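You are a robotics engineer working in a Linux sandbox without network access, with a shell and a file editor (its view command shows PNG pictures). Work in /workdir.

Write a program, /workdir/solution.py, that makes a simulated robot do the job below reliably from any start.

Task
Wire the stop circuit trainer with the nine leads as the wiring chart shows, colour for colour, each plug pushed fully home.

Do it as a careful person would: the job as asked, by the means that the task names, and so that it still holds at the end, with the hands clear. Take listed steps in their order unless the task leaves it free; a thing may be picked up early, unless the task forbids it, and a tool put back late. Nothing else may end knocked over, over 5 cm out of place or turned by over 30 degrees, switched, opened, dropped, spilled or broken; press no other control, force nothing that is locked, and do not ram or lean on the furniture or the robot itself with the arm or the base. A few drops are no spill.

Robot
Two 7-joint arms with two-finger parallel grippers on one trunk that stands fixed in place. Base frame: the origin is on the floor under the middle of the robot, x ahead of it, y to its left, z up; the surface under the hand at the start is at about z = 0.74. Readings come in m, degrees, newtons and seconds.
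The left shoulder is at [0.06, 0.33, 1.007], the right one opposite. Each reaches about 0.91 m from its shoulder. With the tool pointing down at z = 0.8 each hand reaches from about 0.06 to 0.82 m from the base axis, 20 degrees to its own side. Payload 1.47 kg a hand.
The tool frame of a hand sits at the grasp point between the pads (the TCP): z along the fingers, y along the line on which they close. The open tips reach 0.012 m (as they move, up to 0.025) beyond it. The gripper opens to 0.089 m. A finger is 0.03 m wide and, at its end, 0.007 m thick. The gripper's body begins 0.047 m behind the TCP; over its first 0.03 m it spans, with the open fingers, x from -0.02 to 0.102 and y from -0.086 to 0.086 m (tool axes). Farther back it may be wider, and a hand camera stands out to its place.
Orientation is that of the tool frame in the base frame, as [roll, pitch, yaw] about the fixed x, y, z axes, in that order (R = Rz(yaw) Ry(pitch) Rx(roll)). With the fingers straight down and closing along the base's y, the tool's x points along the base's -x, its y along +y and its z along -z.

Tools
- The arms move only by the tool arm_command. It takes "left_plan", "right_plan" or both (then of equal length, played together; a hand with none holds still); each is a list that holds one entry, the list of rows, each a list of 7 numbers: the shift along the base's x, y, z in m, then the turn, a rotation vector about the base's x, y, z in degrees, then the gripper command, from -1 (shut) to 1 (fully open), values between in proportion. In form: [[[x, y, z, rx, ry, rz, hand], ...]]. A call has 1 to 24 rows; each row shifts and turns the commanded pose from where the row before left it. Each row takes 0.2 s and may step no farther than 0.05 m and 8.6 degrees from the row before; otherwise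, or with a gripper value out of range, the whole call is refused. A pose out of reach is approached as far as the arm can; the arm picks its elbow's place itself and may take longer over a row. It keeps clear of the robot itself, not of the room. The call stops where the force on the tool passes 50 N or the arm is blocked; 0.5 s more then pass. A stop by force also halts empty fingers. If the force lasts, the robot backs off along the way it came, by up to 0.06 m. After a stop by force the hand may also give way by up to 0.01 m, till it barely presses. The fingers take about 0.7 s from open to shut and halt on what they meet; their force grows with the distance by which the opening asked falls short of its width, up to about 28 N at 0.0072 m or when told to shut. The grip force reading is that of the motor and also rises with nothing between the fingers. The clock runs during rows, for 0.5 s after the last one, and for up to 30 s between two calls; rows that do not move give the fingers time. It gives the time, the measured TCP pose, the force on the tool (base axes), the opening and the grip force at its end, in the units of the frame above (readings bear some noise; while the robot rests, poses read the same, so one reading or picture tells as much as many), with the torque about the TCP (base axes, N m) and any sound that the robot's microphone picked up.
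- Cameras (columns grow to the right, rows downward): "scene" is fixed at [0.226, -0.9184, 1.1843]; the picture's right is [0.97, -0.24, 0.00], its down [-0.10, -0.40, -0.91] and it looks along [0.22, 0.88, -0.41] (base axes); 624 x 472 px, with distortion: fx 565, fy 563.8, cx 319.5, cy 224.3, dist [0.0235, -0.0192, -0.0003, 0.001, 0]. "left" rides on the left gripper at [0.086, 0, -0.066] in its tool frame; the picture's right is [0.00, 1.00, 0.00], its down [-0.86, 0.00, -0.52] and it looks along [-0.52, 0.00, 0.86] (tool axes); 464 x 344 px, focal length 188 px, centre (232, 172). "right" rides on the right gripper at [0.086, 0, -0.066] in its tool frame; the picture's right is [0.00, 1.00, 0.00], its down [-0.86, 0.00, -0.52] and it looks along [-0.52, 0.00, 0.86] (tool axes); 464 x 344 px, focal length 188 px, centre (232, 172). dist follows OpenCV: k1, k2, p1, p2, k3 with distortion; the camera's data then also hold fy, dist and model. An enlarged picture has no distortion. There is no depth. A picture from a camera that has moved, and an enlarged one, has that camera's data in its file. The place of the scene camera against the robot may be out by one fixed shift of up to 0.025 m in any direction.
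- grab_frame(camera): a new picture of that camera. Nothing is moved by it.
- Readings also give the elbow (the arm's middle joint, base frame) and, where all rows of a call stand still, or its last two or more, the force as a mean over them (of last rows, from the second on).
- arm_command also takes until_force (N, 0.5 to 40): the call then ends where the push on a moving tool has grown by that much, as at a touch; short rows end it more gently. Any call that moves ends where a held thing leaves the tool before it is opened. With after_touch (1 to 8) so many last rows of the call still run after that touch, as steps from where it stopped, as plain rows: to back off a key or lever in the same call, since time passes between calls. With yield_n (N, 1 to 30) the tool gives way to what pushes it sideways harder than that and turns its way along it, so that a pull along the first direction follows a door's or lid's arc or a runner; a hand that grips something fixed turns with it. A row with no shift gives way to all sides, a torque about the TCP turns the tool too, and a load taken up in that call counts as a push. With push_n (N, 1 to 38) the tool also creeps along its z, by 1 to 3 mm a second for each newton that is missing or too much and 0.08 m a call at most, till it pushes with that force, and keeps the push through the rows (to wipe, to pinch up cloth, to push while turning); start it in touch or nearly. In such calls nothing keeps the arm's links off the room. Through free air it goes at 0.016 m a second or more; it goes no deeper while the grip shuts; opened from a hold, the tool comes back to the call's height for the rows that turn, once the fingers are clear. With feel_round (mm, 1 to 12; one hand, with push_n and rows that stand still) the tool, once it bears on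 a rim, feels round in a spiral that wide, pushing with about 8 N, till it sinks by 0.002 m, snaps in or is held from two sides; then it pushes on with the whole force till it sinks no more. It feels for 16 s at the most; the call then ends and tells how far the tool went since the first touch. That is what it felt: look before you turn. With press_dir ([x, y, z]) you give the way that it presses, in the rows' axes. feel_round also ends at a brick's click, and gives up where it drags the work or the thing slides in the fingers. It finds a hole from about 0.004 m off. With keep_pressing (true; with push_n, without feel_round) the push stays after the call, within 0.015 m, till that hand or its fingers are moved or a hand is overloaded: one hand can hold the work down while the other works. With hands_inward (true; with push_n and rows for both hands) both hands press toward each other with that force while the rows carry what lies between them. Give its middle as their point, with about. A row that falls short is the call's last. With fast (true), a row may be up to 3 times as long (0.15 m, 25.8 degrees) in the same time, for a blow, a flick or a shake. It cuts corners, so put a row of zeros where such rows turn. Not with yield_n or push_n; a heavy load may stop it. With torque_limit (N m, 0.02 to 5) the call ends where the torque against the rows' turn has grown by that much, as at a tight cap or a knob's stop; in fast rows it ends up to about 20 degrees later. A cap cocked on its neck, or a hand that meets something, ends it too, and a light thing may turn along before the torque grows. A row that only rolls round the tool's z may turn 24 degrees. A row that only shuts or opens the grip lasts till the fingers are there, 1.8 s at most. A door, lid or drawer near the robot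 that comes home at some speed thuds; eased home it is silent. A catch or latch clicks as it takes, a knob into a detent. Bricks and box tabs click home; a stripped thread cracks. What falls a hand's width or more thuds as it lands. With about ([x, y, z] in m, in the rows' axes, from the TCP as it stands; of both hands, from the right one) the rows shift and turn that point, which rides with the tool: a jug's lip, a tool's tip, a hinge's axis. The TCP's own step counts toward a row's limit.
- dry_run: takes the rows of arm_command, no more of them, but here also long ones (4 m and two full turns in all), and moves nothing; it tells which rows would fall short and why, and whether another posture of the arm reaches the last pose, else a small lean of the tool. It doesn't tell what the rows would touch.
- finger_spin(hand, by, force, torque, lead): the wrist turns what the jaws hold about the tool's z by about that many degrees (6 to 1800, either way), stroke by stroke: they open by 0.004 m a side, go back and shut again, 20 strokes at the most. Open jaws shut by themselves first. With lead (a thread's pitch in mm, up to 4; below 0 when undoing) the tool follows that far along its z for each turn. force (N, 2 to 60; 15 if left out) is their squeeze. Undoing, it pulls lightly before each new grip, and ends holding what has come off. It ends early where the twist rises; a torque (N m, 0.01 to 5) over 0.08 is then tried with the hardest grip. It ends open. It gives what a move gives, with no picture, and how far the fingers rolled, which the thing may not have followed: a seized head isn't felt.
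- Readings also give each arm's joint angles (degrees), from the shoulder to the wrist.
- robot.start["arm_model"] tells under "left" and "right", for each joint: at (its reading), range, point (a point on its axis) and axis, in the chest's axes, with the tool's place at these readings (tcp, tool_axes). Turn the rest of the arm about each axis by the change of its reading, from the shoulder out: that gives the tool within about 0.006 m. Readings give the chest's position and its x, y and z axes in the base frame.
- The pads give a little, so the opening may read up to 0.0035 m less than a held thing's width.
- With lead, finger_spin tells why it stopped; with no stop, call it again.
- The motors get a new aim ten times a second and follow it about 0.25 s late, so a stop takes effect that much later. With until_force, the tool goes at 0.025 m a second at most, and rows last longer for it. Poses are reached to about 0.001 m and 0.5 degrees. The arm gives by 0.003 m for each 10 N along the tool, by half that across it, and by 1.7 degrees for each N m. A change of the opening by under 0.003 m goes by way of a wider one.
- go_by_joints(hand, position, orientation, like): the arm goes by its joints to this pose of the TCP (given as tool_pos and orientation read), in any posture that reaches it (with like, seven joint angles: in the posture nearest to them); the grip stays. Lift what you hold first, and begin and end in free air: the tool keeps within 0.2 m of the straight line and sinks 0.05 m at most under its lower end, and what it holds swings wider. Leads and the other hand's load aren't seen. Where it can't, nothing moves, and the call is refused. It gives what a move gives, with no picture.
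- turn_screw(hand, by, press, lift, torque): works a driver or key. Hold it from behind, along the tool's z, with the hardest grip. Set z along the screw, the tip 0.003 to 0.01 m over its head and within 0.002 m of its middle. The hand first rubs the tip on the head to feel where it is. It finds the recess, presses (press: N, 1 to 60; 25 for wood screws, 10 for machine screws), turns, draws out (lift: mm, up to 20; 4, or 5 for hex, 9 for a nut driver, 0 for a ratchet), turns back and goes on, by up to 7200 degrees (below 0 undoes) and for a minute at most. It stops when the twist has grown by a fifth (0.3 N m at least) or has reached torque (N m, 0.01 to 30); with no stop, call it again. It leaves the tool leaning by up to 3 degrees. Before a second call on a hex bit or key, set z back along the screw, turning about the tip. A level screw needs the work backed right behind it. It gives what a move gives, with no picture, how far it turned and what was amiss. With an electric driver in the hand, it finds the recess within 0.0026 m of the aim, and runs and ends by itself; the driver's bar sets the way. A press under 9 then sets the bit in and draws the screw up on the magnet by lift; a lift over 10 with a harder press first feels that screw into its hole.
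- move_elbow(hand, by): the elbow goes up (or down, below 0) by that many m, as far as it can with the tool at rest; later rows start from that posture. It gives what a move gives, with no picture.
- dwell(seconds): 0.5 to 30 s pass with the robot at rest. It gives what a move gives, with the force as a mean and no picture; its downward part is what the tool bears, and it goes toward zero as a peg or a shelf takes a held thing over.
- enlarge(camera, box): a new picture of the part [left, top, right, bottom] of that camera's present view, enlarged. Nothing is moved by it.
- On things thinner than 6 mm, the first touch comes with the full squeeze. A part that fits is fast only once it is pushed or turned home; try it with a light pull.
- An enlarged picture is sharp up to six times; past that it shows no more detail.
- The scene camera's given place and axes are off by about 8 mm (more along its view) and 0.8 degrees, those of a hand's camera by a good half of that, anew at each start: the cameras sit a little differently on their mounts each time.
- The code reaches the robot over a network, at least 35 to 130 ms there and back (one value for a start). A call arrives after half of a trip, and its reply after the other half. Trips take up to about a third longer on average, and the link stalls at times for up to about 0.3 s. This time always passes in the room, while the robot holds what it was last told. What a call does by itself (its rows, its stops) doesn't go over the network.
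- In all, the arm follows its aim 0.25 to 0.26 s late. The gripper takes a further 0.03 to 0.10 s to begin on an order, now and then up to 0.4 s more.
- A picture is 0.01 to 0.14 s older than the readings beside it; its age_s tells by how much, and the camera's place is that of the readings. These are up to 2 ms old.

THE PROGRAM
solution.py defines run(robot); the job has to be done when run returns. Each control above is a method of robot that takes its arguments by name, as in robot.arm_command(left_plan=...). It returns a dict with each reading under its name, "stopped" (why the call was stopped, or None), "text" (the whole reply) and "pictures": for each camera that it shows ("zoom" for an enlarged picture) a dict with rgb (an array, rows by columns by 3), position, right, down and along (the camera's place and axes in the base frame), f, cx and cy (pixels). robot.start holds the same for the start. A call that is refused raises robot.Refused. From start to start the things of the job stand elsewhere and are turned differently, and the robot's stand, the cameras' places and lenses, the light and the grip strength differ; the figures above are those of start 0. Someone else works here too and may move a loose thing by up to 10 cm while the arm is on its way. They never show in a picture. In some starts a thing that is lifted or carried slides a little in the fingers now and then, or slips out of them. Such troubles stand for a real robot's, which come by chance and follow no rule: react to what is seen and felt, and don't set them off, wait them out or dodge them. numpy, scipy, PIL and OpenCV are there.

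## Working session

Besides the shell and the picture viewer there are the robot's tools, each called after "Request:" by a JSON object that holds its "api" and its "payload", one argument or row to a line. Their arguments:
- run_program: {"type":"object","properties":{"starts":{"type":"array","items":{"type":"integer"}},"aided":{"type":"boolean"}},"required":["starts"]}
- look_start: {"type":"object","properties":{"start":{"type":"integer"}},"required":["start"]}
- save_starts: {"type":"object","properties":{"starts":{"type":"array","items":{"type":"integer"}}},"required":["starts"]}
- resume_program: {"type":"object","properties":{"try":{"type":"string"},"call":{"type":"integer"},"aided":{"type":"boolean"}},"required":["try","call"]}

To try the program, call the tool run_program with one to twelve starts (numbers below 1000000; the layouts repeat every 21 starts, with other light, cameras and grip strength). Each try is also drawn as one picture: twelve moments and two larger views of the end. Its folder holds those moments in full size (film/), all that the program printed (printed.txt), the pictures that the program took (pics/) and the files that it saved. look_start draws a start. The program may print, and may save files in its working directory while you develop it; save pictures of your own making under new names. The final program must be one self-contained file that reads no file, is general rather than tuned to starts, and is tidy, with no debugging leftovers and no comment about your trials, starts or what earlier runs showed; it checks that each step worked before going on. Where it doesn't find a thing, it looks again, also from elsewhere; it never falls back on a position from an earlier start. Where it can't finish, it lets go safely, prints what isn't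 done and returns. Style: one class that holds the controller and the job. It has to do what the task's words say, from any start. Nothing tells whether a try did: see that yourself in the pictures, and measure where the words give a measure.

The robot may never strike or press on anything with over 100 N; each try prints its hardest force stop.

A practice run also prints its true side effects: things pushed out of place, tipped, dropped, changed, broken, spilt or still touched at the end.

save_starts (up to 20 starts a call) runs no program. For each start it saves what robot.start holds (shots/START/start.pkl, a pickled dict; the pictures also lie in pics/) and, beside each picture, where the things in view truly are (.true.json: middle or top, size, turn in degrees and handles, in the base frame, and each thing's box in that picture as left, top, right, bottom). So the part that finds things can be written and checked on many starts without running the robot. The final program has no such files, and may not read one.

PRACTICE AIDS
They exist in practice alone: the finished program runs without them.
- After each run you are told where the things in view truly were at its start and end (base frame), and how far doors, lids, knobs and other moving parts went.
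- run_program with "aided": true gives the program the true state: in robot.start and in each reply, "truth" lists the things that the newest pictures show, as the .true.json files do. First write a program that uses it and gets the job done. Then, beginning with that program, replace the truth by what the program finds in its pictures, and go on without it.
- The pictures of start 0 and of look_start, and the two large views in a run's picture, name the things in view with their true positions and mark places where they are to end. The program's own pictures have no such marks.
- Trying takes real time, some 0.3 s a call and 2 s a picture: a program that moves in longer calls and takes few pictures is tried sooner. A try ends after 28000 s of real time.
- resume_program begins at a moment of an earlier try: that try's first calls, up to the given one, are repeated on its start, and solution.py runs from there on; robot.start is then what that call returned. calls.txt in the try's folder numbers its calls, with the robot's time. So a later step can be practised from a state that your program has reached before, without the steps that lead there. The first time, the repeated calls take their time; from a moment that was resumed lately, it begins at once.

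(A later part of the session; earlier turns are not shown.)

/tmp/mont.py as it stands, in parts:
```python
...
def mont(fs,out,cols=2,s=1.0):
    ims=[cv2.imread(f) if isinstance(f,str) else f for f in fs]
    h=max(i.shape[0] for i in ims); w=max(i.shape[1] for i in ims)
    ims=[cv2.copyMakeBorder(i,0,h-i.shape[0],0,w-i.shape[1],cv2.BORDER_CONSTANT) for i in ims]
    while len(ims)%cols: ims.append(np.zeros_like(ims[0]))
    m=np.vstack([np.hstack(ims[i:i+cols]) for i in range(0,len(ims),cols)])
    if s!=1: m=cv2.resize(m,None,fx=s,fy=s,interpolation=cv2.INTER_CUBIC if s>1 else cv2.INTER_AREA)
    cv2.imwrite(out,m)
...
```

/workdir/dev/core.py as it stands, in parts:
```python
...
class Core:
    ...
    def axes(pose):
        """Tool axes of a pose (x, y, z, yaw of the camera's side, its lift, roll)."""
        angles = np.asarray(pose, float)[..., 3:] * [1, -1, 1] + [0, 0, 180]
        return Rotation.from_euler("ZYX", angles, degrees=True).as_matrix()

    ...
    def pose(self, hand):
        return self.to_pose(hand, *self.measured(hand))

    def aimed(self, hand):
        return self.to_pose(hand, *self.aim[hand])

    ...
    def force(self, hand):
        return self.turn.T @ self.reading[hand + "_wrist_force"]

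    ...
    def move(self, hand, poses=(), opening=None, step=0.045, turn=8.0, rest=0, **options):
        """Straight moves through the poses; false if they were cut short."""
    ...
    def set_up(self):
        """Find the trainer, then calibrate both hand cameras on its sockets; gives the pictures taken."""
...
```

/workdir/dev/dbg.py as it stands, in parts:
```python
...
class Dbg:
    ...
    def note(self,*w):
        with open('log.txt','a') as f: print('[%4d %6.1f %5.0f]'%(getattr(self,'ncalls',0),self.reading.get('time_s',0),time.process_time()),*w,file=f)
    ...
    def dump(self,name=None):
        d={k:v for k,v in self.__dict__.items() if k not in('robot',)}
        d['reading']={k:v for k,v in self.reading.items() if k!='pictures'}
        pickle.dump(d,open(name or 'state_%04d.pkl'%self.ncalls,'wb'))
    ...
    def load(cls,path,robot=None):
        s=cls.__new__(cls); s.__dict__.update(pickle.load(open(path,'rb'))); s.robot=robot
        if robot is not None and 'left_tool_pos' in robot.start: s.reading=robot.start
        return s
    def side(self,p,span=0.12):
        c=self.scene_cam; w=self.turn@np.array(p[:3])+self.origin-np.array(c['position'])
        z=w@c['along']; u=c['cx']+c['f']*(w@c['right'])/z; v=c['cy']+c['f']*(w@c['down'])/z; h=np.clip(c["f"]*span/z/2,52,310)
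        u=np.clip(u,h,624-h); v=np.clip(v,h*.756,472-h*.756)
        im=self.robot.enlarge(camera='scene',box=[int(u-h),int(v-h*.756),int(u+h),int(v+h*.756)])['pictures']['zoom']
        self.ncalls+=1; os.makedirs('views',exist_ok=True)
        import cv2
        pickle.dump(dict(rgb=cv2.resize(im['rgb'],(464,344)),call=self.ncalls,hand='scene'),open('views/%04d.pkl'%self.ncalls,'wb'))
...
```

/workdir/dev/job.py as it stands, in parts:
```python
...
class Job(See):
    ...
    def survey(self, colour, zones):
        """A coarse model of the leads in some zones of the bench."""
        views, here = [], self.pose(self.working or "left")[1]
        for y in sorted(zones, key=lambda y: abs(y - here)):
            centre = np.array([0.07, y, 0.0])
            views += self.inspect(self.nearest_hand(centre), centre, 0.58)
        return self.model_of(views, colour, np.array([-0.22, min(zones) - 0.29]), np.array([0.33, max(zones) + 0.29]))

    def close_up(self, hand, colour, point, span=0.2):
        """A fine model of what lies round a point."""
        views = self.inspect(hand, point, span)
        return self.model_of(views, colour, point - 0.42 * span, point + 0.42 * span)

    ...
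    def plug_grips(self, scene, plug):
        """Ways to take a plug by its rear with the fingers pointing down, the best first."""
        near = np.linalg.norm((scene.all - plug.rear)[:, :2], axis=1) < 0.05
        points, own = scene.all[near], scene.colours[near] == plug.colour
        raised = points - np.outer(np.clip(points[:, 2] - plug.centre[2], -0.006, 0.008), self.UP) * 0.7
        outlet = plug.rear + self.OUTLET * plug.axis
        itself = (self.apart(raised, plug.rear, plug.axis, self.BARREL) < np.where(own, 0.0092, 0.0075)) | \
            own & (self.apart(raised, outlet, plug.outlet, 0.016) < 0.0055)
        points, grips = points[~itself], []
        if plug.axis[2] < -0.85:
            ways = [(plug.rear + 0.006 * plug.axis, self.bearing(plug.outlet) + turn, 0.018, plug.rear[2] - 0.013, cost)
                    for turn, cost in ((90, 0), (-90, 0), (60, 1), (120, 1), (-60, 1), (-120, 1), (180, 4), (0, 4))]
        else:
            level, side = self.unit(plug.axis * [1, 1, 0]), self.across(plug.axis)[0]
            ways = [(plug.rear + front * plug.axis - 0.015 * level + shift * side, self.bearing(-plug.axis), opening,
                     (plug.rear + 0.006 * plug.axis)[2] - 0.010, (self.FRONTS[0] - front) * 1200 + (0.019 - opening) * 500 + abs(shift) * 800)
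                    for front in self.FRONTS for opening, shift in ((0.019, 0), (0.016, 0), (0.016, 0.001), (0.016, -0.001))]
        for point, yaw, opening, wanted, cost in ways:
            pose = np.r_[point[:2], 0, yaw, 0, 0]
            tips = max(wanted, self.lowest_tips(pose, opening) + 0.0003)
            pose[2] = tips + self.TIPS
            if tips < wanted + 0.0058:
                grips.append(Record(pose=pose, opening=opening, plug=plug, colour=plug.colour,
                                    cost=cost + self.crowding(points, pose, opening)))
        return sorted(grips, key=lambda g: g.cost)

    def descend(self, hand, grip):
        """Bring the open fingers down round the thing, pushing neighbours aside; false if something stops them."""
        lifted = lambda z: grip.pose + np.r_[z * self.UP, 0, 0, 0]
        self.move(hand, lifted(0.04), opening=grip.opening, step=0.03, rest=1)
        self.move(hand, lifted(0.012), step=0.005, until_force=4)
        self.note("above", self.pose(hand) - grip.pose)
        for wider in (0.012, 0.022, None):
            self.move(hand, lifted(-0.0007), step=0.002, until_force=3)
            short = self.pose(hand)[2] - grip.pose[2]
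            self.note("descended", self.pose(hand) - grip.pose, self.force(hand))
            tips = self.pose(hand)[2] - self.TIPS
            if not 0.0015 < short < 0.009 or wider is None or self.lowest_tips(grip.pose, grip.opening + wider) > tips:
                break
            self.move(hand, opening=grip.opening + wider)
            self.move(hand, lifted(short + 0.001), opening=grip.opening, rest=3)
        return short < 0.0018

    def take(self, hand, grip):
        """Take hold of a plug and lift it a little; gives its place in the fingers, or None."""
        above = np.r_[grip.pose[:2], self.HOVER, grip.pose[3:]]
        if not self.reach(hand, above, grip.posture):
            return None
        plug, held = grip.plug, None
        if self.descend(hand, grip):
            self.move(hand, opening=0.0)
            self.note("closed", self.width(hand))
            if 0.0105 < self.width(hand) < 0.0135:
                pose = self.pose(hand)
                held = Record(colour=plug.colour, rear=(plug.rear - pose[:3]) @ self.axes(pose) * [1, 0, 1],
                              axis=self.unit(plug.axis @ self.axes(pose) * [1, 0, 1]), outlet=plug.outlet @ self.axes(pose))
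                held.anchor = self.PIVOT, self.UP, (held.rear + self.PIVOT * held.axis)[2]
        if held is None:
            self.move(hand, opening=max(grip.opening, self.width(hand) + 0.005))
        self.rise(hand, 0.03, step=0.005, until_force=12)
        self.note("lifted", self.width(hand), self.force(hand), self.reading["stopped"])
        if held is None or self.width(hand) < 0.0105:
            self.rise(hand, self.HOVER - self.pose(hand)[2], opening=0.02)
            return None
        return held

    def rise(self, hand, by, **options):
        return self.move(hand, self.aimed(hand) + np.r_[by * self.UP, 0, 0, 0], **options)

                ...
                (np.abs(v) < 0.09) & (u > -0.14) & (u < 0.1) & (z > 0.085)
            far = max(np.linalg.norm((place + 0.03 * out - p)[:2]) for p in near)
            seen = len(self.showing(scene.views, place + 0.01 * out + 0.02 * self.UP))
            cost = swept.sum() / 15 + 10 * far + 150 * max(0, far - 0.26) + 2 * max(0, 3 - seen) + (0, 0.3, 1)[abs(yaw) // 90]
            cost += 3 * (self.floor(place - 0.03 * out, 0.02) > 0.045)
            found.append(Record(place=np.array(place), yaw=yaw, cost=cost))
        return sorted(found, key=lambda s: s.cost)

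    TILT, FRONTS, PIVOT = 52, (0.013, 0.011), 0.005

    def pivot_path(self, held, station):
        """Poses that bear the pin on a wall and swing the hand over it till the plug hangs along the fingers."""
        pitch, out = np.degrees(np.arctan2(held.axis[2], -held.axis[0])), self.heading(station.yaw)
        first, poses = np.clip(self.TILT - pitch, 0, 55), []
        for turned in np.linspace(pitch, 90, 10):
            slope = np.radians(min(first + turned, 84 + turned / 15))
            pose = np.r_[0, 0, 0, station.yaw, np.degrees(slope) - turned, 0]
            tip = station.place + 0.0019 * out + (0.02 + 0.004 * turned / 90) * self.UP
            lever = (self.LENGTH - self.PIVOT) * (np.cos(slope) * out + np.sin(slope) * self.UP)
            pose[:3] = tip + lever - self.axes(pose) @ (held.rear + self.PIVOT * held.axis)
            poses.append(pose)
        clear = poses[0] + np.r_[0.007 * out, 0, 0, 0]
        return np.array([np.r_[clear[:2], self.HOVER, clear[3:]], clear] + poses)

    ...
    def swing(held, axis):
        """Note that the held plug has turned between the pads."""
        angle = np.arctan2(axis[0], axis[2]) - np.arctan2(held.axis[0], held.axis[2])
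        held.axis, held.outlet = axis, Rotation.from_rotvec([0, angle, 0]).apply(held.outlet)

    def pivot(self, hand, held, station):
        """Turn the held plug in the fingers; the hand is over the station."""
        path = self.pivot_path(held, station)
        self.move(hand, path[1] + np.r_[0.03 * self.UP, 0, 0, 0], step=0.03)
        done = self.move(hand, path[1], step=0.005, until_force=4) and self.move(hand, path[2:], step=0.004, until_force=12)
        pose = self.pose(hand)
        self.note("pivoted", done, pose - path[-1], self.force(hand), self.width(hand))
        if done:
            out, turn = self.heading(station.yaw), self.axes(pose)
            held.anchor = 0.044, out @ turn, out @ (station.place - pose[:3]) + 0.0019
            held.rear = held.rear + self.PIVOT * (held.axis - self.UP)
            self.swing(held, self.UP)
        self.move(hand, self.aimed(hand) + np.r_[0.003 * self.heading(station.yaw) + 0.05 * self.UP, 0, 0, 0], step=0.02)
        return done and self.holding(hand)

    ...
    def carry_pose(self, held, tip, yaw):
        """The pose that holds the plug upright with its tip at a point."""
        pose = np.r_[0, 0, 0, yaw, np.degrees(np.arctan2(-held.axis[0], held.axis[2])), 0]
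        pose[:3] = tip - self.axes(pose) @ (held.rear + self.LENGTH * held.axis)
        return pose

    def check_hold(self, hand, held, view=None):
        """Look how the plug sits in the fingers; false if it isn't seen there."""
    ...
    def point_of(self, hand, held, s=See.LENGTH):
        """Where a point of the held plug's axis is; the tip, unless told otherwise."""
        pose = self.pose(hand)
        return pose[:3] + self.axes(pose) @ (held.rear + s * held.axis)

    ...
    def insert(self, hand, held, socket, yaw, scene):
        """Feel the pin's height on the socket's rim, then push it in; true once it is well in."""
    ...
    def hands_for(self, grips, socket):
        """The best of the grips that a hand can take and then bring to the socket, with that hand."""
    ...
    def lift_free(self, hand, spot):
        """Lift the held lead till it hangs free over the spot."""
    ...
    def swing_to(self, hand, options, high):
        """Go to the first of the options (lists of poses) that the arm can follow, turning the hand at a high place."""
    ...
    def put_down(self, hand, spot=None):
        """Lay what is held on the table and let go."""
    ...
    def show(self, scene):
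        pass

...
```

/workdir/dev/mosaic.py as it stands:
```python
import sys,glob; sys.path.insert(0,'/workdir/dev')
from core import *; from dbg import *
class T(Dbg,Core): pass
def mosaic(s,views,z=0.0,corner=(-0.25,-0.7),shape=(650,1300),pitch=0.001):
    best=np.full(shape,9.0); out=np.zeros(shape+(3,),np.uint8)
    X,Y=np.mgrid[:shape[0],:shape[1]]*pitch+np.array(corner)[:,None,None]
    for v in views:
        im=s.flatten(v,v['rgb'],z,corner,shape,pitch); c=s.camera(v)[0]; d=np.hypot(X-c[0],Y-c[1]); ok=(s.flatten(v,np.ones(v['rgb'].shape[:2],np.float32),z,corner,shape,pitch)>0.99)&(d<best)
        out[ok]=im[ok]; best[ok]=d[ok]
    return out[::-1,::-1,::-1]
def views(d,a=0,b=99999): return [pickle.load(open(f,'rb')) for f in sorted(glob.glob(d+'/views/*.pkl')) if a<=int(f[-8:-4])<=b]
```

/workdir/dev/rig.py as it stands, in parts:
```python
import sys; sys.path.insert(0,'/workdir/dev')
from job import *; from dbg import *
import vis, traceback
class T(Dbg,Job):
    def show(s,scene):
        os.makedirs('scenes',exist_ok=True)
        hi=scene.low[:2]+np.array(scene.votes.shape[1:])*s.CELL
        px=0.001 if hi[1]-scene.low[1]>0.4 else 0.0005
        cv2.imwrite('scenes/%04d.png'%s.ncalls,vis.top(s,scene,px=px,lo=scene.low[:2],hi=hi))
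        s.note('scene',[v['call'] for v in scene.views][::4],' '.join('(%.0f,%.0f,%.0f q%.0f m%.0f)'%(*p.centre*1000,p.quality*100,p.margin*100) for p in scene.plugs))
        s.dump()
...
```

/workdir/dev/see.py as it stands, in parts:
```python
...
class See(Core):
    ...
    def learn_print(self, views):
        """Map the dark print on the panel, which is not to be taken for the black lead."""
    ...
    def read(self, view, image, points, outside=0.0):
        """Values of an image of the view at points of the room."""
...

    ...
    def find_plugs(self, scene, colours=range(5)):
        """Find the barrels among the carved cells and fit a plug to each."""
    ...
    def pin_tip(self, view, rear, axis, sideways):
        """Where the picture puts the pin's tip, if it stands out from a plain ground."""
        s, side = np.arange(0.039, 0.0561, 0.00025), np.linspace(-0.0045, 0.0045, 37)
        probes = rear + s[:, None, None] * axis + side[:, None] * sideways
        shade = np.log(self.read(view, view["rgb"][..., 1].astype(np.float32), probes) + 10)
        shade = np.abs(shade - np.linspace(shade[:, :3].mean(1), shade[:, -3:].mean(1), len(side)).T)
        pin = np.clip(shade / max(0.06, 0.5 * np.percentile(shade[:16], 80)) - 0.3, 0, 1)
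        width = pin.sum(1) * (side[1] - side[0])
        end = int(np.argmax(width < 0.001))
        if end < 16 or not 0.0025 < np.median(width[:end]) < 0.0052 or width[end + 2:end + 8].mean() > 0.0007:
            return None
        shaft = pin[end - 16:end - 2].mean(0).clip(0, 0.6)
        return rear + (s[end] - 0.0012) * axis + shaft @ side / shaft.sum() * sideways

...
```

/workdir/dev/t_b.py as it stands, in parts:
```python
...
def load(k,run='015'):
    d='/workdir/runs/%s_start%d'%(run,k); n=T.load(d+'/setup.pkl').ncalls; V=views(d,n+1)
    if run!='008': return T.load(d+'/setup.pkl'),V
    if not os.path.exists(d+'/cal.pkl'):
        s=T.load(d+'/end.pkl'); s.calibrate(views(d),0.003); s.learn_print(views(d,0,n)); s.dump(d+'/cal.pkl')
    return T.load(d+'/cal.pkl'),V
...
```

View /workdir/pics/a.png

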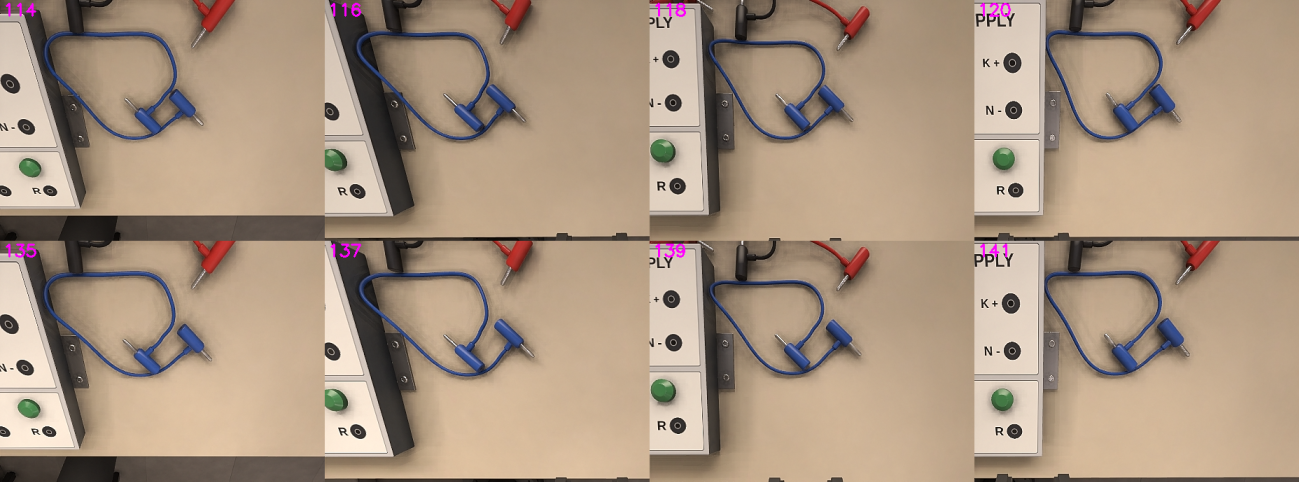

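```bash
cd /workdir
python - <<'E'
import re
p='/workdir/dev/job.py'; t=open(p).read()
t=t.replace("(plug.rear + 0.006 * plug.axis)[2] - 0.010, (self.FRONTS[0]","(plug.rear + 0.008 * plug.axis)[2] - self.DEPTH, (self.FRONTS[0]")
t=t.replace("if tips < wanted + 0.0058:","if tips < wanted + 0.001:")
t=t.replace("TILT, FRONTS, PIVOT = 52, (0.013, 0.011), 0.005","TILT, FRONTS, PIVOT, DEPTH, LAST = 52, (0.015, 0.013), 0.004, 0.003, 90")
t=t.replace("for turned in np.linspace(pitch, 90, 10):\n            slope = np.radians(min(first + turned, 84 + turned / 15))","for turned in np.linspace(pitch, self.LAST, 10):\n            slope = np.radians(min(first + turned, 84 + turned / 15))")
t=t.replace("""            held.rear = held.rear + self.PIVOT * (held.axis - self.UP)
            self.swing(held, self.UP)""","""            axis = np.array([-np.cos(np.radians(self.LAST)), 0, np.sin(np.radians(self.LAST))])
            held.rear = held.rear + self.PIVOT * (held.axis - axis)
            self.swing(held, axis)""")
a=t.index("        for wider in (0.012, 0.022, None):"); b=t.index("    def take(")
t=t[:a]+'''        self.move(hand, lifted(0.002), step=0.002, until_force=3)
        for _ in range(2):
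            if not self.reading["stopped"]:
                miss = grip.pose[:3] - self.pose(hand)[:3]
                if np.abs(miss).max() > 0.0005:
                    self.move(hand, self.aimed(hand) + np.r_[miss * (0.7, 0.7, 1), 0, 0, 0], step=0.002, until_force=3)
        self.note("descended", self.pose(hand) - grip.pose, self.force(hand), self.reading["stopped"])
        return self.pose(hand)[2] - grip.pose[2] < 0.0012

'''+t[b:]
open(p,'w').write(t)
p='/workdir/dev/see.py'; t=open(p).read()
t=t.replace("if end < 16 or not","if not 16 <= end < len(s) - 3 or not")
open(p,'w').write(t)
E
cat > solution.py <<'E'
import sys; sys.path.insert(0,'/workdir/dev')
from rig import *
def run(robot):
    s=T(robot); s.seated={}; k=int(os.getcwd().split('start')[-1])
    s.learn_print(s.set_up()); s.dump('setup.pkl')
    h='right'; s.spot=np.array([-0.05,-0.37,0]); rng=np.random.default_rng(k)
    P=[(52,.015,.003,90),(52,.015,.003,78),(52,.013,.004,78),(52,.015,.002,84),(62,.015,.003,84),(42,.015,.003,84),(52,.012,.003,84),(52,.014,.0055,72)]
    P=P[k%8:]+P[:k%8]
    try:
      sc=s.survey(2,[-0.33]); s.find_plugs(sc,[3,4]); s.show(sc)
      g=s.hands_for([g for p in sc.plugs if p.quality>0.6 and p.colour<4 for g in s.plug_grips(sc,p)],'N'); c=g.colour; at=g.plug.centre
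      for n,(s.TILT,f,s.DEPTH,s.LAST) in enumerate(P):
        s.FRONTS=(f,); s.note('=====',s.TILT,f,s.DEPTH,s.LAST)
        sc=s.close_up(h,c,at,0.26); s.show(sc)
        g=s.hands_for([g for p in sc.plugs if p.quality>0.6 and p.axis[2]>-0.5 for g in s.plug_grips(sc,p)],'N')
        if not g: s.note('no grip'); at=s.spot; continue
        s.note(g.hand,g.cost,g.opening)
        held=s.take(h,g)
        if not held: continue
        s.check_hold(h,held); s.rise(h,0.1)
        if n==0: s.lift_free(h,s.spot+[0.1,-0.05,0]); s.rise(h,-0.12,step=0.02)
        st=Record(place=np.array([-0.11,-0.255,0]),yaw=-90)
        if s.swing_to(h,[s.pivot_path(held,st)[[0,1,6,11]]],np.array([-0.1,-0.3,0.25])) is not None and s.pivot(h,held,st):
            s.move(h,s.carry_pose(held,np.array([-0.08,-0.125,0.07]),-90),rest=1); s.side(s.point_of(h,held,0.01),0.1)
            if s.check_hold(h,held):
                s.move(h,s.carry_pose(held,np.array([-0.08,-0.125,0.045]),-90))
                s.rise(h,-0.025,step=0.0015,until_force=2); Q=s.pose(h); held.anchor=s.LENGTH,s.axes(Q)[2],s.FACE-Q[2]
                s.check_hold(h,held,held.view)
        s.put_down(h); at=s.spot
    except Exception: s.note(traceback.format_exc())
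    s.dump('end.pkl')
E
```

```text
(no output)
```

Request:
{"api": "run_program", "payload": {
  "starts": [1,2,4,7]
}}

```text
start 1: the program ran to its end; ended at 253 s after 175 calls; force stops 0; side effects: none; picture: runs/023_start1/film.png
truly, at the start (base frame, m): yellow lead middle [0.659, 0.391, 0.746]; yellow plug middle [0.785, 0.367, 0.746], turned -55.0 degrees; yellow plug middle [0.577, 0.285, 0.746], turned 4.0 degrees; yellow lead middle [0.616, 0.322, 0.751]; yellow plug middle [0.545, 0.416, 0.746], turned 83.0 degrees; yellow plug middle [0.554, 0.339, 0.746], turned 82.0 degrees; green lead middle [0.672, 0.37, 0.752]; green plug middle [0.747, 0.459, 0.746], turned 80.0 degrees; green plug middle [0.639, 0.408, 0.745], turned -62.0 degrees; green lead middle [0.75, 0.067, 0.753]; green plug middle [0.694, 0.145, 0.768], turned -90.0 degrees; green plug middle [0.66, 0.003, 0.747], turned -52.0 degrees; black lead middle [0.695, -0.092, 0.758]; black plug middle [0.644, 0.04, 0.747], turned -5.0 degrees; black plug middle [0.638, -0.186, 0.747], turned -93.0 degrees; blue lead middle [0.67, 0.096, 0.765]
truly, at the end (base frame, m): yellow lead middle [0.659, 0.391, 0.746]; yellow plug middle [0.785, 0.367, 0.746], turned -55.0 degrees; yellow plug middle [0.577, 0.285, 0.746], turned 4.0 degrees; yellow lead middle [0.616, 0.322, 0.751]; yellow plug middle [0.545, 0.416, 0.746], turned 83.0 degrees; yellow plug middle [0.554, 0.339, 0.746], turned 82.0 degrees; green lead middle [0.672, 0.37, 0.752]; green plug middle [0.747, 0.459, 0.746], turned 80.0 degrees; green plug middle [0.639, 0.408, 0.745], turned -62.0 degrees; green lead middle [0.75, 0.067, 0.753]; green plug middle [0.694, 0.145, 0.768], turned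 -90.0 degrees; green plug middle [0.66, 0.003, 0.747], turned -52.0 degrees; black lead middle [0.695, -0.091, 0.757]; black plug middle [0.644, 0.04, 0.747], turned -5.0 degrees; black plug middle [0.639, -0.185, 0.746], turned 90.0 degrees; blue lead middle [0.67, 0.096, 0.764]

start 2: the program ran to its end; ended at 445 s after 286 calls; force stops 0; side effects: none; picture: runs/023_start2/film.png
truly, at the start (base frame, m): yellow lead middle [0.667, 0.289, 0.749]; yellow plug middle [0.589, 0.228, 0.746], turned -146.0 degrees; yellow plug middle [0.64, 0.205, 0.746], turned -85.0 degrees; yellow lead middle [0.529, 0.183, 0.758]; yellow plug middle [0.427, 0.195, 0.746], turned 160.0 degrees; yellow plug middle [0.453, 0.15, 0.746], turned -133.0 degrees; green lead middle [0.483, 0.066, 0.746]; green plug middle [0.503, -0.11, 0.745], turned -11.0 degrees; green plug middle [0.486, 0.233, 0.746], turned 10.0 degrees; green lead middle [0.581, 0.016, 0.754]; green plug middle [0.504, -0.016, 0.747], turned -156.0 degrees; green plug middle [0.544, -0.038, 0.768], turned -87.0 degrees; black lead middle [0.532, -0.208, 0.764]; black plug middle [0.545, -0.073, 0.768], turned -90.0 degrees; black plug middle [0.49, -0.347, 0.747], turned 145.0 degrees; blue lead middle [0.54, -0.149, 0.763]
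truly, at the end (base frame, m): yellow lead middle [0.667, 0.289, 0.749]; yellow plug middle [0.589, 0.228, 0.746], turned -146.0 degrees; yellow plug middle [0.64, 0.205, 0.746], turned -85.0 degrees; yellow lead middle [0.529, 0.183, 0.758]; yellow plug middle [0.427, 0.195, 0.746], turned 160.0 degrees; yellow plug middle [0.453, 0.15, 0.746], turned -133.0 degrees; green lead middle [0.483, 0.066, 0.746]; green plug middle [0.503, -0.11, 0.745], turned -10.0 degrees; green plug middle [0.486, 0.233, 0.746], turned 10.0 degrees; green lead middle [0.581, 0.016, 0.754]; green plug middle [0.504, -0.016, 0.747], turned -156.0 degrees; green plug middle [0.544, -0.038, 0.768], turned -87.0 degrees; black lead middle [0.531, -0.21, 0.763]; black plug middle [0.545, -0.073, 0.768], turned -90.0 degrees; black plug middle [0.489, -0.348, 0.746], turned -156.0 degrees; blue lead middle [0.54, -0.149, 0.763]

start 4: the program ran to its end; ended at 287 s after 180 calls; force stops 0; side effects: none; picture: runs/023_start4/film.png
truly, at the start (base frame, m): yellow lead middle [0.528, 0.392, 0.746]; yellow plug middle [0.514, 0.467, 0.746], turned -99.0 degrees; yellow plug middle [0.568, 0.45, 0.746], turned 169.0 degrees; yellow lead middle [0.41, 0.293, 0.764]; yellow plug middle [0.455, 0.39, 0.746], turned -61.0 degrees; yellow plug middle [0.467, 0.217, 0.746], turned 8.0 degrees; green lead middle [0.519, 0.168, 0.758]; green plug middle [0.45, 0.177, 0.747], turned 2.0 degrees; green plug middle [0.439, 0.073, 0.764], turned -33.0 degrees; green lead middle [0.5, 0.17, 0.76]; green plug middle [0.478, 0.113, 0.768], turned -49.0 degrees; green plug middle [0.465, 0.266, 0.746], turned 6.0 degrees; black lead middle [0.491, 0.263, 0.756]; black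 plug middle [0.393, 0.291, 0.746], turned 97.0 degrees; black plug middle [0.479, 0.328, 0.768], turned -77.0 degrees; blue lead middle [0.356, -0.258, 0.751]
truly, at the end (base frame, m): yellow lead middle [0.528, 0.392, 0.746]; yellow plug middle [0.514, 0.467, 0.746], turned -99.0 degrees; yellow plug middle [0.568, 0.45, 0.746], turned 169.0 degrees; yellow lead middle [0.41, 0.293, 0.764]; yellow plug middle [0.455, 0.39, 0.746], turned -61.0 degrees; yellow plug middle [0.467, 0.217, 0.746], turned 8.0 degrees; green lead middle [0.519, 0.168, 0.758]; green plug middle [0.45, 0.177, 0.747], turned 2.0 degrees; green plug middle [0.439, 0.073, 0.764], turned -33.0 degrees; green lead middle [0.5, 0.17, 0.76]; green plug middle [0.478, 0.113, 0.768], turned -49.0 degrees; green plug middle [0.465, 0.266, 0.746], turned 6.0 degrees; black lead middle [0.491, 0.263, 0.756]; black plug middle [0.393, 0.291, 0.746], turned 97.0 degrees; black plug middle [0.479, 0.328, 0.768], turned -77.0 degrees; blue lead middle [0.353, -0.262, 0.749]

start 7: the program ran to its end; ended at 343 s after 232 calls; force stops 0; side effects: none; picture: runs/023_start7/film.png
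truly, at the start (base frame, m): yellow lead middle [0.651, 0.252, 0.757]; yellow plug middle [0.606, 0.256, 0.746], turned 28.0 degrees; yellow plug middle [0.605, 0.216, 0.747], turned -134.0 degrees; yellow lead middle [0.809, 0.296, 0.746]; yellow plug middle [0.853, 0.329, 0.747], turned -79.0 degrees; yellow plug middle [0.724, 0.265, 0.746], turned 132.0 degrees; green lead middle [0.651, 0.304, 0.754]; green plug middle [0.603, 0.141, 0.747], turned 62.0 degrees; green plug middle [0.66, 0.416, 0.747], turned 102.0 degrees; green lead middle [0.545, 0.369, 0.753]; green plug middle [0.59, 0.322, 0.746], turned -122.0 degrees; green plug middle [0.582, 0.298, 0.754], turned 130.0 degrees; black lead middle [0.674, -0.123, 0.756]; black plug middle [0.717, -0.261, 0.747], turned -160.0 degrees; black plug middle [0.602, 0.013, 0.75], turned 135.0 degrees; blue lead middle [0.549, -0.067, 0.777]
truly, at the end (base frame, m): yellow lead middle [0.651, 0.252, 0.757]; yellow plug middle [0.606, 0.256, 0.746], turned 28.0 degrees; yellow plug middle [0.605, 0.216, 0.747], turned -134.0 degrees; yellow lead middle [0.809, 0.296, 0.746]; yellow plug middle [0.853, 0.329, 0.747], turned -79.0 degrees; yellow plug middle [0.724, 0.265, 0.746], turned 132.0 degrees; green lead middle [0.651, 0.304, 0.754]; green plug middle [0.603, 0.141, 0.747], turned 62.0 degrees; green plug middle [0.66, 0.416, 0.747], turned 102.0 degrees; green lead middle [0.545, 0.369, 0.753]; green plug middle [0.59, 0.322, 0.746], turned -122.0 degrees; green plug middle [0.582, 0.298, 0.754], turned 130.0 degrees; black lead middle [0.674, -0.123, 0.756]; black plug middle [0.717, -0.261, 0.747], turned -160.0 degrees; black plug middle [0.602, 0.013, 0.75], turned 135.0 degrees; blue lead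 middle [0.548, -0.066, 0.775]
```

```bash
cd /workdir; for k in 1 2 4 7; do echo "## $k"; grep -E "=====|hold|descended|no grip|pivoted|Trace|Error|lifted" runs/023_start$k/log.txt | cut -c20-150 | sed 's/  */ /g' ; done | cut -c1-130 | head -120
```

```text
## 1
 ===== 52 0.015 0.003 78
 ===== 52 0.013 0.004 78
 descended [-0.0003 0.0003 -0.0005 0.0367 0.1 -0.1 ] [-1. -0.0007 -0.3 ] None
 lifted 0.0125 [ 0.5995 0.7004 -0.5 ] None
 hold [-1.7 0. 21.1] angle [-89.2 0.3] tip [-49.7 0.3 20.5] 0.69 False
 pivoted True [-0.0009 -0.0011 0.0011 0.0392 -0.4 0.2 ] [ 1.0006 -0.8993 -0.3 ] 0.0118
 hold [-17.6 -0.1 10.1] angle [5.3 0.2] tip [-13.2 0. 57.9] 0.57 True
 hold [-17.6 -0.2 10.4] angle [5.3 0.3] tip [-13.2 0.1 58.2] 0.57 True
 ===== 52 0.015 0.002 84
 descended [ 0.0008 0.0003 0.0078 0.0144 -0.1 0. ] [0.0996 0.6001 0.5 ] stopped in row 4 (right hand): the force on the
 lifted 0.0207 [ 0.3002 -0.2998 -0.2 ] None
 ===== 62 0.015 0.003 84
 descended [ 0.0001 0.0006 0.0091 -0.0117 0.1 0.1 ] [-0.8997 -0.4006 0.7 ] stopped in row 4 (right hand): the force on 
 lifted 0.0208 [ 0.6002 -0.2996 0.8 ] None
 ===== 42 0.015 0.003 84
 descended [-0.0003 -0.0006 0.0091 -0.1134 -0. 0.1 ] [-0.1998 -0.3001 0.3 ] stopped in row 4 (right hand): the force on 
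 lifted 0.0207 [ 0.2001 -0.0999 0.2 ] None
 ===== 52 0.012 0.003 84
 descended [ 0.0006 -0.0006 0.0091 0.0406 0.1 0. ] [-1.4 -0.001 1.7 ] stopped in row 4 (right hand): the force on the
 lifted 0.0209 [ 0.0001 -0.2 -0.5 ] None
 ===== 52 0.014 0.0055 72
 descended [-0.001 0.0002 0.0113 0.0628 0.1 -0.1 ] [ 0.5998 0.3004 -0.2 ] stopped in row 3 (right hand): the force on 
 lifted 0.0205 [-0.899 -1.4006 -0.3 ] None
 ===== 52 0.015 0.003 90
 descended [ 0.0004 0. 0.0094 0.0927 -0. -0.1 ] [ 0.0006 -0.9 -0.3 ] stopped in row 4 (right hand): the force on 
 lifted 0.0208 [0.4995 0.8003 0.7 ] None
## 2
 ===== 52 0.013 0.004 78
 descended [ 0.0002 0.0002 -0. 0.0309 -0. 0. ] [-0.7001 0.6999 1.1 ] None
 lifted 0.0126 [ 0.1 -0.2 0. ] None
 hold [-2.6 -0.1 21.5] angle [-89.4 -0.3] tip [-50.6 -0.4 21.1] 0.71 True
 pivoted True [-0.0004 -0.0001 -0.0005 0.3043 0.4 0. ] [-0.7999 -1.5001 -1.3 ] 0.0121
 hold [-12. -0.4 13.6] angle [-3.8 0.3] tip [-15.2 -0.1 61.5] 0.64 True
 hold [-10.4 -0.4 12.4] angle [-4.5 0.4] tip [-14.1 -0.1 60.3] 0.63 True
 ===== 52 0.015 0.002 84
 descended [-0.0002 0.0003 -0.0001 -0.2007 -0. -0.2 ] [ 0.2 0.3 -0.7] None
 lifted 0.0122 [-0.6 0.3 0. ] None
 hold [ 0.8 0.4 23.4] angle [-89.5 -0.1] tip [-47.2 0.4 23. ] 0.68 True
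 ===== 62 0.015 0.003 84
 descended [ 0.0004 0.0001 0.0001 0.1783 -0.1 -0.1 ] [-0.7999 -1.0001 0.5 ] None
 lifted 0.0121 [ 0.1001 -1.2 0.6 ] None
 hold [-0.4 -0.2 20.4] angle [-55.2 1.1] tip [-39.8 0.7 47.8] 0.26 False
 ===== 42 0.015 0.003 84
 descended [ 0.0003 -0.0007 -0.0004 0.1038 0.1 -0. ] [-0.5 0.1 0.6] None
 lifted 0.0125 [ 0.6 -0.2 -0.8] None
 hold [-0.7 0.2 22.1] angle [-89.5 -0.5] tip [-48.7 -0.2 21.9] 0.7 True
 pivoted True [-0.0003 -0.0001 -0.0007 0.1043 -0.2 0. ] [ 0.4001 -1.4 0.4 ] 0.0119
 hold [-6.2 0.4 15.3] angle [-3.1 -0.3] tip [-8.8 0.1 63.3] 0.54 True
 hold [-6.3 0.3 15.4] angle [-3. -0.2] tip [-8.8 0.1 63.3] 0.55 True
 ===== 52 0.012 0.003 84
 descended [ 0. -0.0001 0.0006 0.0136 -0. -0.2 ] [0.3 0.4 0. ] None
 lifted 0.0121 [0.3 0.2 0. ] None
 hold [-2. -0.2 20.2] angle [-46.2 0.7] tip [-36.7 0.4 53.4] 0.14 False
 pivoted True [-0.001 -0.0001 0.0003 0.0043 0.2 0.1 ] [-0.1999 -0.9 -0.6 ] 0.0119
 hold [-6.4 -0.7 21.7] angle [-7. 0.3] tip [-12.2 -0.4 69.3] 0.6 True
 hold [-5.5 -0.7 20.6] angle [-7.1 0.3] tip [-11.4 -0.5 68.2] 0.62 True
 ===== 52 0.014 0.0055 72
 descended [-0.0003 -0.0002 -0. -0.029 -0.1 0. ] [-0.3 0.2 -0.7] None
 lifted 0.0127 [0.2 0.5 0. ] None
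 hold [ 0.2 -0.1 19.1] angle [-78.5 0.6] tip [-46.8 0.4 28.7] 0.76 True
 pivoted True [-0. -0.0008 0.0001 0.2043 -0.1 0.1 ] [-0.1999 -0.9 0.3 ] 0.0118
 hold [-9.6 0. 17.4] angle [-10.7 0.2] tip [-18.4 0.1 64.6] 0.61 True
 hold [-6.8 0. 15.3] angle [-11.6 0.1] tip [-16.5 0.1 62.3] 0.6 True
 ===== 52 0.015 0.003 90
 descended [ 0.0002 -0.0004 -0.0002 0.0586 0. -0.1 ] [ 0.5 0.3 -0.2] None
 lifted 0.0125 [-0.3 0.3 -0.7] None
 hold [ 1.1 -0.5 19.4] angle [-46.5 1.6] tip [-33.7 0.8 52.4] 0.1 False
 pivoted True [-0.0013 -0.0011 0.0004 0.1043 -0.1 -0.1 ] [-0.1999 -1.4 -0.9 ] 0.0123
 hold [-8.8 -0.3 14.4] angle [5.5 0.3] tip [-4.2 -0.1 62.2] 0.55 True
 hold [-8.3 0.1 13.9] angle [ 5.3 -0.2] tip [-3.9 -0.1 61.7] 0.55 True
 ===== 52 0.015 0.003 78
 descended [ 0.0005 -0.0003 -0.0005 -0.1908 -0.2 0. ] [0.7999 1.1001 0.5 ] None
 lifted 0.0123 [ 0.2 -0.2 0.1] None
 hold [ 0.3 -0.2 20.9] angle [-73.1 1.4] tip [-45.7 1. 34.9] 0.75 True
 pivoted True [ 0.0007 0.0009 -0.0013 0.2043 -0.1 -0.2 ] [ 0.3999 1. -0.7 ] 0.0
## 4
 ===== 62 0.015 0.003 84
 descended [ 0.0008 -0. -0.0005 0.2094 -0. 0.1 ] [ 0.5004 -0.8998 0.2 ] None
 lifted 0.012 [-0.1003 0.6 0.3 ] None
 hold [ 1.6 0.1 21.9] angle [-88.1 -0.2] tip [-46.4 -0.1 23.5] 0.61 True
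 pivoted True [-0.0012 -0.0023 -0.0001 -0.1752 0.2 0.1 ] [-0.4992 -1.8002 0.3 ] 0.012
 hold [-6.8 -0.6 20.9] angle [-3.4 0.7] tip [-9.7 0. 68.9] 0.62 True
 hold [-4.4 -0.6 18.8] angle [-4.5 0.8] tip [-8.2 0.1 66.7] 0.62 True
 ===== 42 0.015 0.003 84
 descended [ 0.0008 -0.0009 0.0018 -0.0078 0.1 0. ] [-0.1001 0.3 2.3 ] stopped in row 2 (right hand): the force on 
 lifted 0.0211 [ 0.2999 0.2001 -0.5 ] None
 ===== 52 0.012 0.003 84
 descended [ 0. -0.0001 0.0017 0.0059 0.2 -0.2 ] [-0.3 0.0999 2.6 ] stopped in row 2 (right hand): the force on 
 lifted 0.0212 [ 0.3 -0.0999 0.1 ] None
 ===== 52 0.014 0.0055 72
 descended [-0. 0. 0.0046 -0.1116 -0.1 0.1 ] [-0.2996 -1.0001 2. ] stopped in row 6 (right hand): the force on 
 lifted 0.0213 [ 0.1998 0.5001 -0.1 ] None
 ===== 52 0.015 0.003 90
 descended [ 0.0007 0.0001 0.002 -0.0788 0.1 0.2 ] [-0.2 0.0999 3.2 ] stopped in row 2 (right hand): the force on 
 lifted 0.0214 [ 1.5 -0.0993 1.1 ] None
 ===== 52 0.015 0.003 78
 descended [0. 0. 0.0016 0.1171 0.2 0.2 ] [-0.9999 -0.3004 2.8 ] stopped in row 2 (right hand): the force on the to
 lifted 0.0206 [-0.1004 0.9 -0.5 ] None
 ===== 52 0.013 0.004 78
 descended [ 0.0005 -0. 0.0026 0.0754 0. 0.2 ] [-1.3 -0.0006 3.2 ] stopped in row 6 (right hand): the force on 
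 lifted 0.0211 [0.2999 0.2001 0. ] None
 ===== 52 0.015 0.002 84
 descended [ 0.0011 0.0001 0.0011 -0.1884 -0. 0.2 ] [-0.4 0.0998 2.2 ] stopped in row 2 (right hand): the force on 
 lifted 0.0121 [ 0.0003 -0.6 1. ] None
 hold [-0.3 -0.1 25.3] angle [-76.2 -0.7] tip [-46.9 -0.7 13.9] 0.46 False
## 7
 ===== 52 0.014 0.0055 72
 ===== 52 0.015 0.003 90
 descended [ 0.0002 0.0001 0.0002 0.1358 -0.2 0.2 ] [ 0.7999 -0.3001 -0.2 ] None
 lifted 0.0125 [-0.0001 -0.5 -0.6 ] None
 hold [ 0.2 0.2 22.7] angle [-89.7 -0.1] tip [-47.8 0. 22.4] 0.6 False
 ===== 52 0.015 0.003 78
 ===== 52 0.013 0.004 78
 descended [-0.0005 -0.0003 -0.0001 0.2129 0.1 0.1 ] [ 0.4 0.1999 -0.6 ] None
 lifted 0.0122 [ 0.2 -0. -0.2] None
 hold [-2.7 0.4 21.4] angle [-88.8 -0.9] tip [-50.6 -0.4 20.8] 0.52 True
 pivoted True [-0.0004 -0.0011 -0.0006 -0.0101 0.1 0.1 ] [-0.4005 -2.5999 -0.6 ] 0.0121
 hold [-13.7 0.3 13.1] angle [-2.4 0. ] tip [-15.7 0.3 61. ] 0.64 True
 hold [-12.8 0.3 12.3] angle [-2.9 -0. ] tip [-15.2 0.3 60.3] 0.64 True
```

```bash
cd /workdir; grep -E "scene|right [0-9]" runs/023_start1/log.txt | tail -6 | cut -c1-200;  grep -E "scene|right [0-9]" runs/023_start4/log.txt | tail -6| cut -c1-200; cat > dev/t_f.py <<'E'
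from vis import *
ims=[]
for d in sys.argv[1:]:
    d,n=d.split(':'); d='/workdir/runs/'+d; sc=sorted(glob.glob(d+'/scenes/*.png'))[int(n)]; c=int(sc[-8:-4])
    ims+=[v['rgb'][...,::-1] for v in views(d,c-2,c)]+[cv2.resize(cv2.imread(sc),(344,344))]
ims=[np.pad(i,((0,0),(0,464-i.shape[1]),(0,0))) for i in ims]
mont(ims,'/workdir/pics/a.png',3,0.9)
E
cd dev; python t_f.py 023_start1:-2 023_start4:-3
```

```text
[ 153  219.7    22] scene [147] (-55,-372,6 q78 m53) (-47,-377,17 q43 m95) (-54,-368,15 q49 m92)
[ 153  219.7    22] right 205.07694850451307 0.016
[ 157  227.6    22]   cmd right 6 {'until_force': 3} [ -0.0494  -0.3867   0.0377 -61.3608   0.1     -0.1   ] w 0.0158 F [ 0.6  0.3 -0.2]  ["stopped in row 3 (right hand): the force on the tool changed
[ 168  239.7    23] scene [162] (-56,-372,6 q65 m56) (-48,-377,15 q42 m93)
[ 168  239.7    23] right 209.8986925365005 0.016
[ 172  248.5    23]   cmd right 6 {'until_force': 3} [ -0.0488  -0.3858   0.0378 -61.1608  -0.      -0.1   ] w 0.0156 F [ 0.  -0.9 -0.3]  ["stopped in row 4 (right hand): the force on the tool changed
[ 152  245.6    23] right 41.67803122430943 0.016
[ 156  253.8    23]   cmd right 6 {'until_force': 3} [  0.0128  -0.4084   0.0302 -26.3752   0.       0.2   ] w 0.0165 F [-1.3 -0.   3.2]  ["stopped in row 6 (right hand): the force on the tool changed
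[ 165  263.9    25] scene [161] (-53,-367,6 q93 m68) (-51,-372,17 q54 m122) (-3,-401,6 q92 m39)
[ 165  263.9    25] right 39.44865618583463 0.016
[ 170  273.6    25]   cmd right 2 {'until_force': 3} [  0.0117  -0.4073   0.0307 -26.1752  -0.       0.2   ] w 0.0154 F [-0.4  0.1  2.2]  ["stopped in row 2 (right hand): the force on the tool changed
[ 178  284.5    25]   cmd right 13 {'until_force': 2} [ -0.0508  -0.3695   0.0374 -26.0752   0.       0.2   ] w 0.0121 F [0.6 0.9 0.8]  ["stopped in row 13 (right hand): the force on the tool changed 
```

View /workdir/pics/a.png

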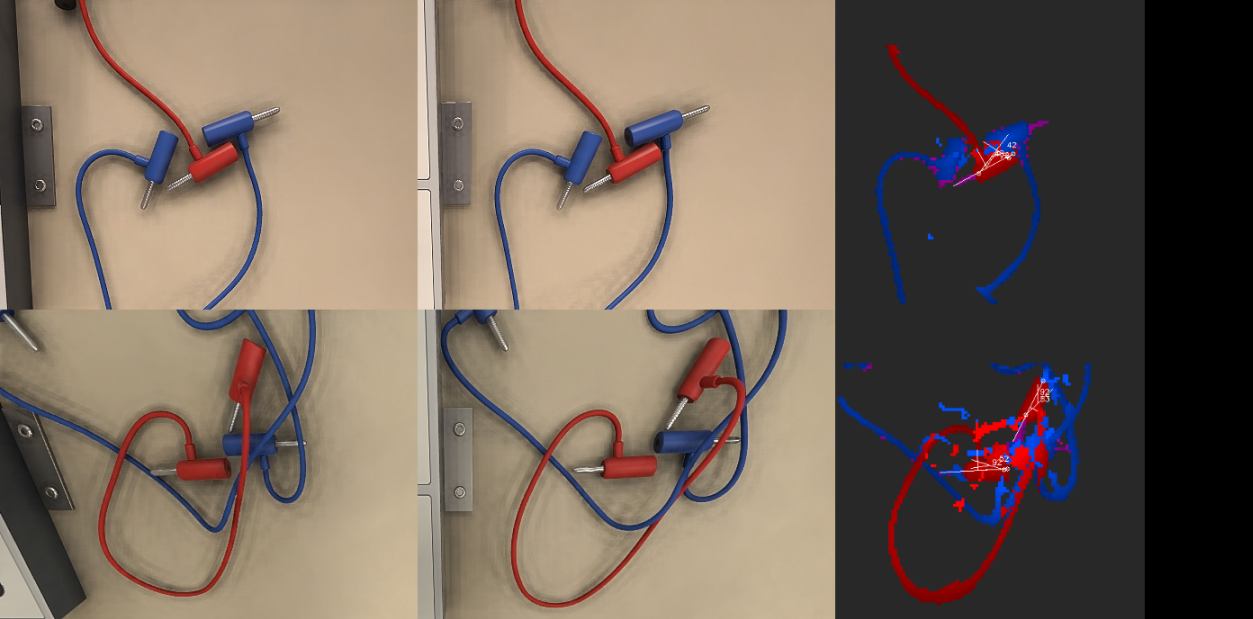

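```bash
cd /workdir; df -h . | tail -1; du -sh runs | tail -1; free -m | head -2; grep -E "hold" runs/023_start2/log.txt | cut -c1-100 | grep -v "angle \[ *-\?[0-9]\{1,2\}\.[0-9]* .*tip.* 6[0-9]\." ; cat > dev/t_g.py <<'E'
from vis import *
d='/workdir/runs/'+sys.argv[1]; ims=[]
for c in map(int,sys.argv[3:]):
    v=pickle.load(open(d+'/views/%04d.pkl'%c,'rb')); im=v['rgb'][...,::-1].copy(); cv2.putText(im,str(c),(4,22),0,0.8,(255,0,255),2); ims.append(im)
mont(ims,'/workdir/pics/a.png',4,float(sys.argv[2]))
E
cd dev; python t_g.py 023_start2 0.7 $(grep -E "hold" ../runs/023_start2/log.txt | cut -c2-5 | uniq | tail -11)
```

```text
/dev/vda        252G  2.3G   79G   3% /
820M	runs
               total        used        free      shared  buff/cache   available
Mem:            3987         255        3836          13          39        3732
[  56   86.4    19] hold [-2.6 -0.1 21.5] angle [-89.4  -0.3] tip [-50.6  -0.4  21.1] 0.71 True
[  92  154.6    20] hold [ 0.8  0.4 23.4] angle [-89.5  -0.1] tip [-47.2   0.4  23. ] 0.68 True
[ 116  189.0    22] hold [-0.4 -0.2 20.4] angle [-55.2   1.1] tip [-39.8   0.7  47.8] 0.26 False
[ 140  224.2    23] hold [-0.7  0.2 22.1] angle [-89.5  -0.5] tip [-48.7  -0.2  21.9] 0.7 True
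[ 174  273.6    25] hold [-2.  -0.2 20.2] angle [-46.2   0.7] tip [-36.7   0.4  53.4] 0.14 False
[ 208  327.2    26] hold [ 0.2 -0.1 19.1] angle [-78.5   0.6] tip [-46.8   0.4  28.7] 0.76 True
[ 242  376.1    28] hold [ 1.1 -0.5 19.4] angle [-46.5   1.6] tip [-33.7   0.8  52.4] 0.1 False
[ 277  430.9    30] hold [ 0.3 -0.2 20.9] angle [-73.1   1.4] tip [-45.7   1.   34.9] 0.75 TrueTraceback (most recent call last):
  File "/workdir/dev/t_g.py", line 4, in <module>
    v=pickle.load(open(d+'/views/%04d.pkl'%c,'rb')); im=v['rgb'][...,::-1].copy(); cv2.putText(im,str(c),(4,22),0,0.8,(255,0,255),2); ims.append(im)
                  ~~~~^^^^^^^^^^^^^^^^^^^^^^^^^^^^
FileNotFoundError: [Errno 2] No such file or directory: '/workdir/runs/023_start2/views/0151.pkl'
```

View /workdir/pics/a.png

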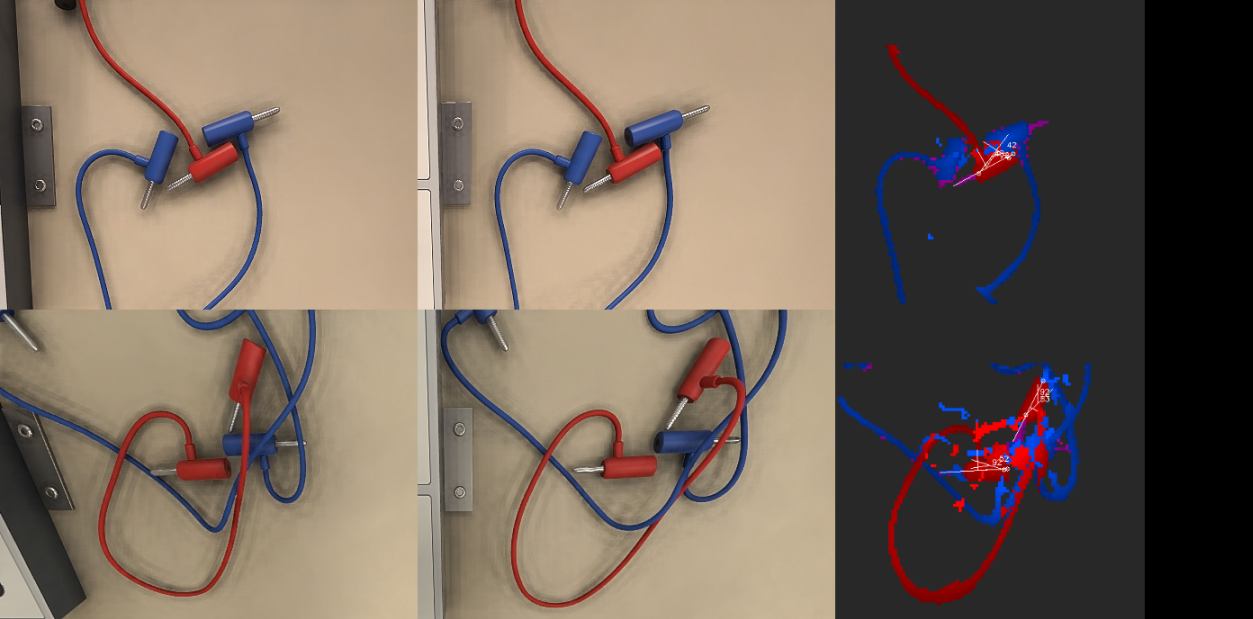

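```bash
cd /workdir/dev; python t_g.py 023_start2 0.7 56 92 116 140 174 208 242 277
```

```text
(no output)
```

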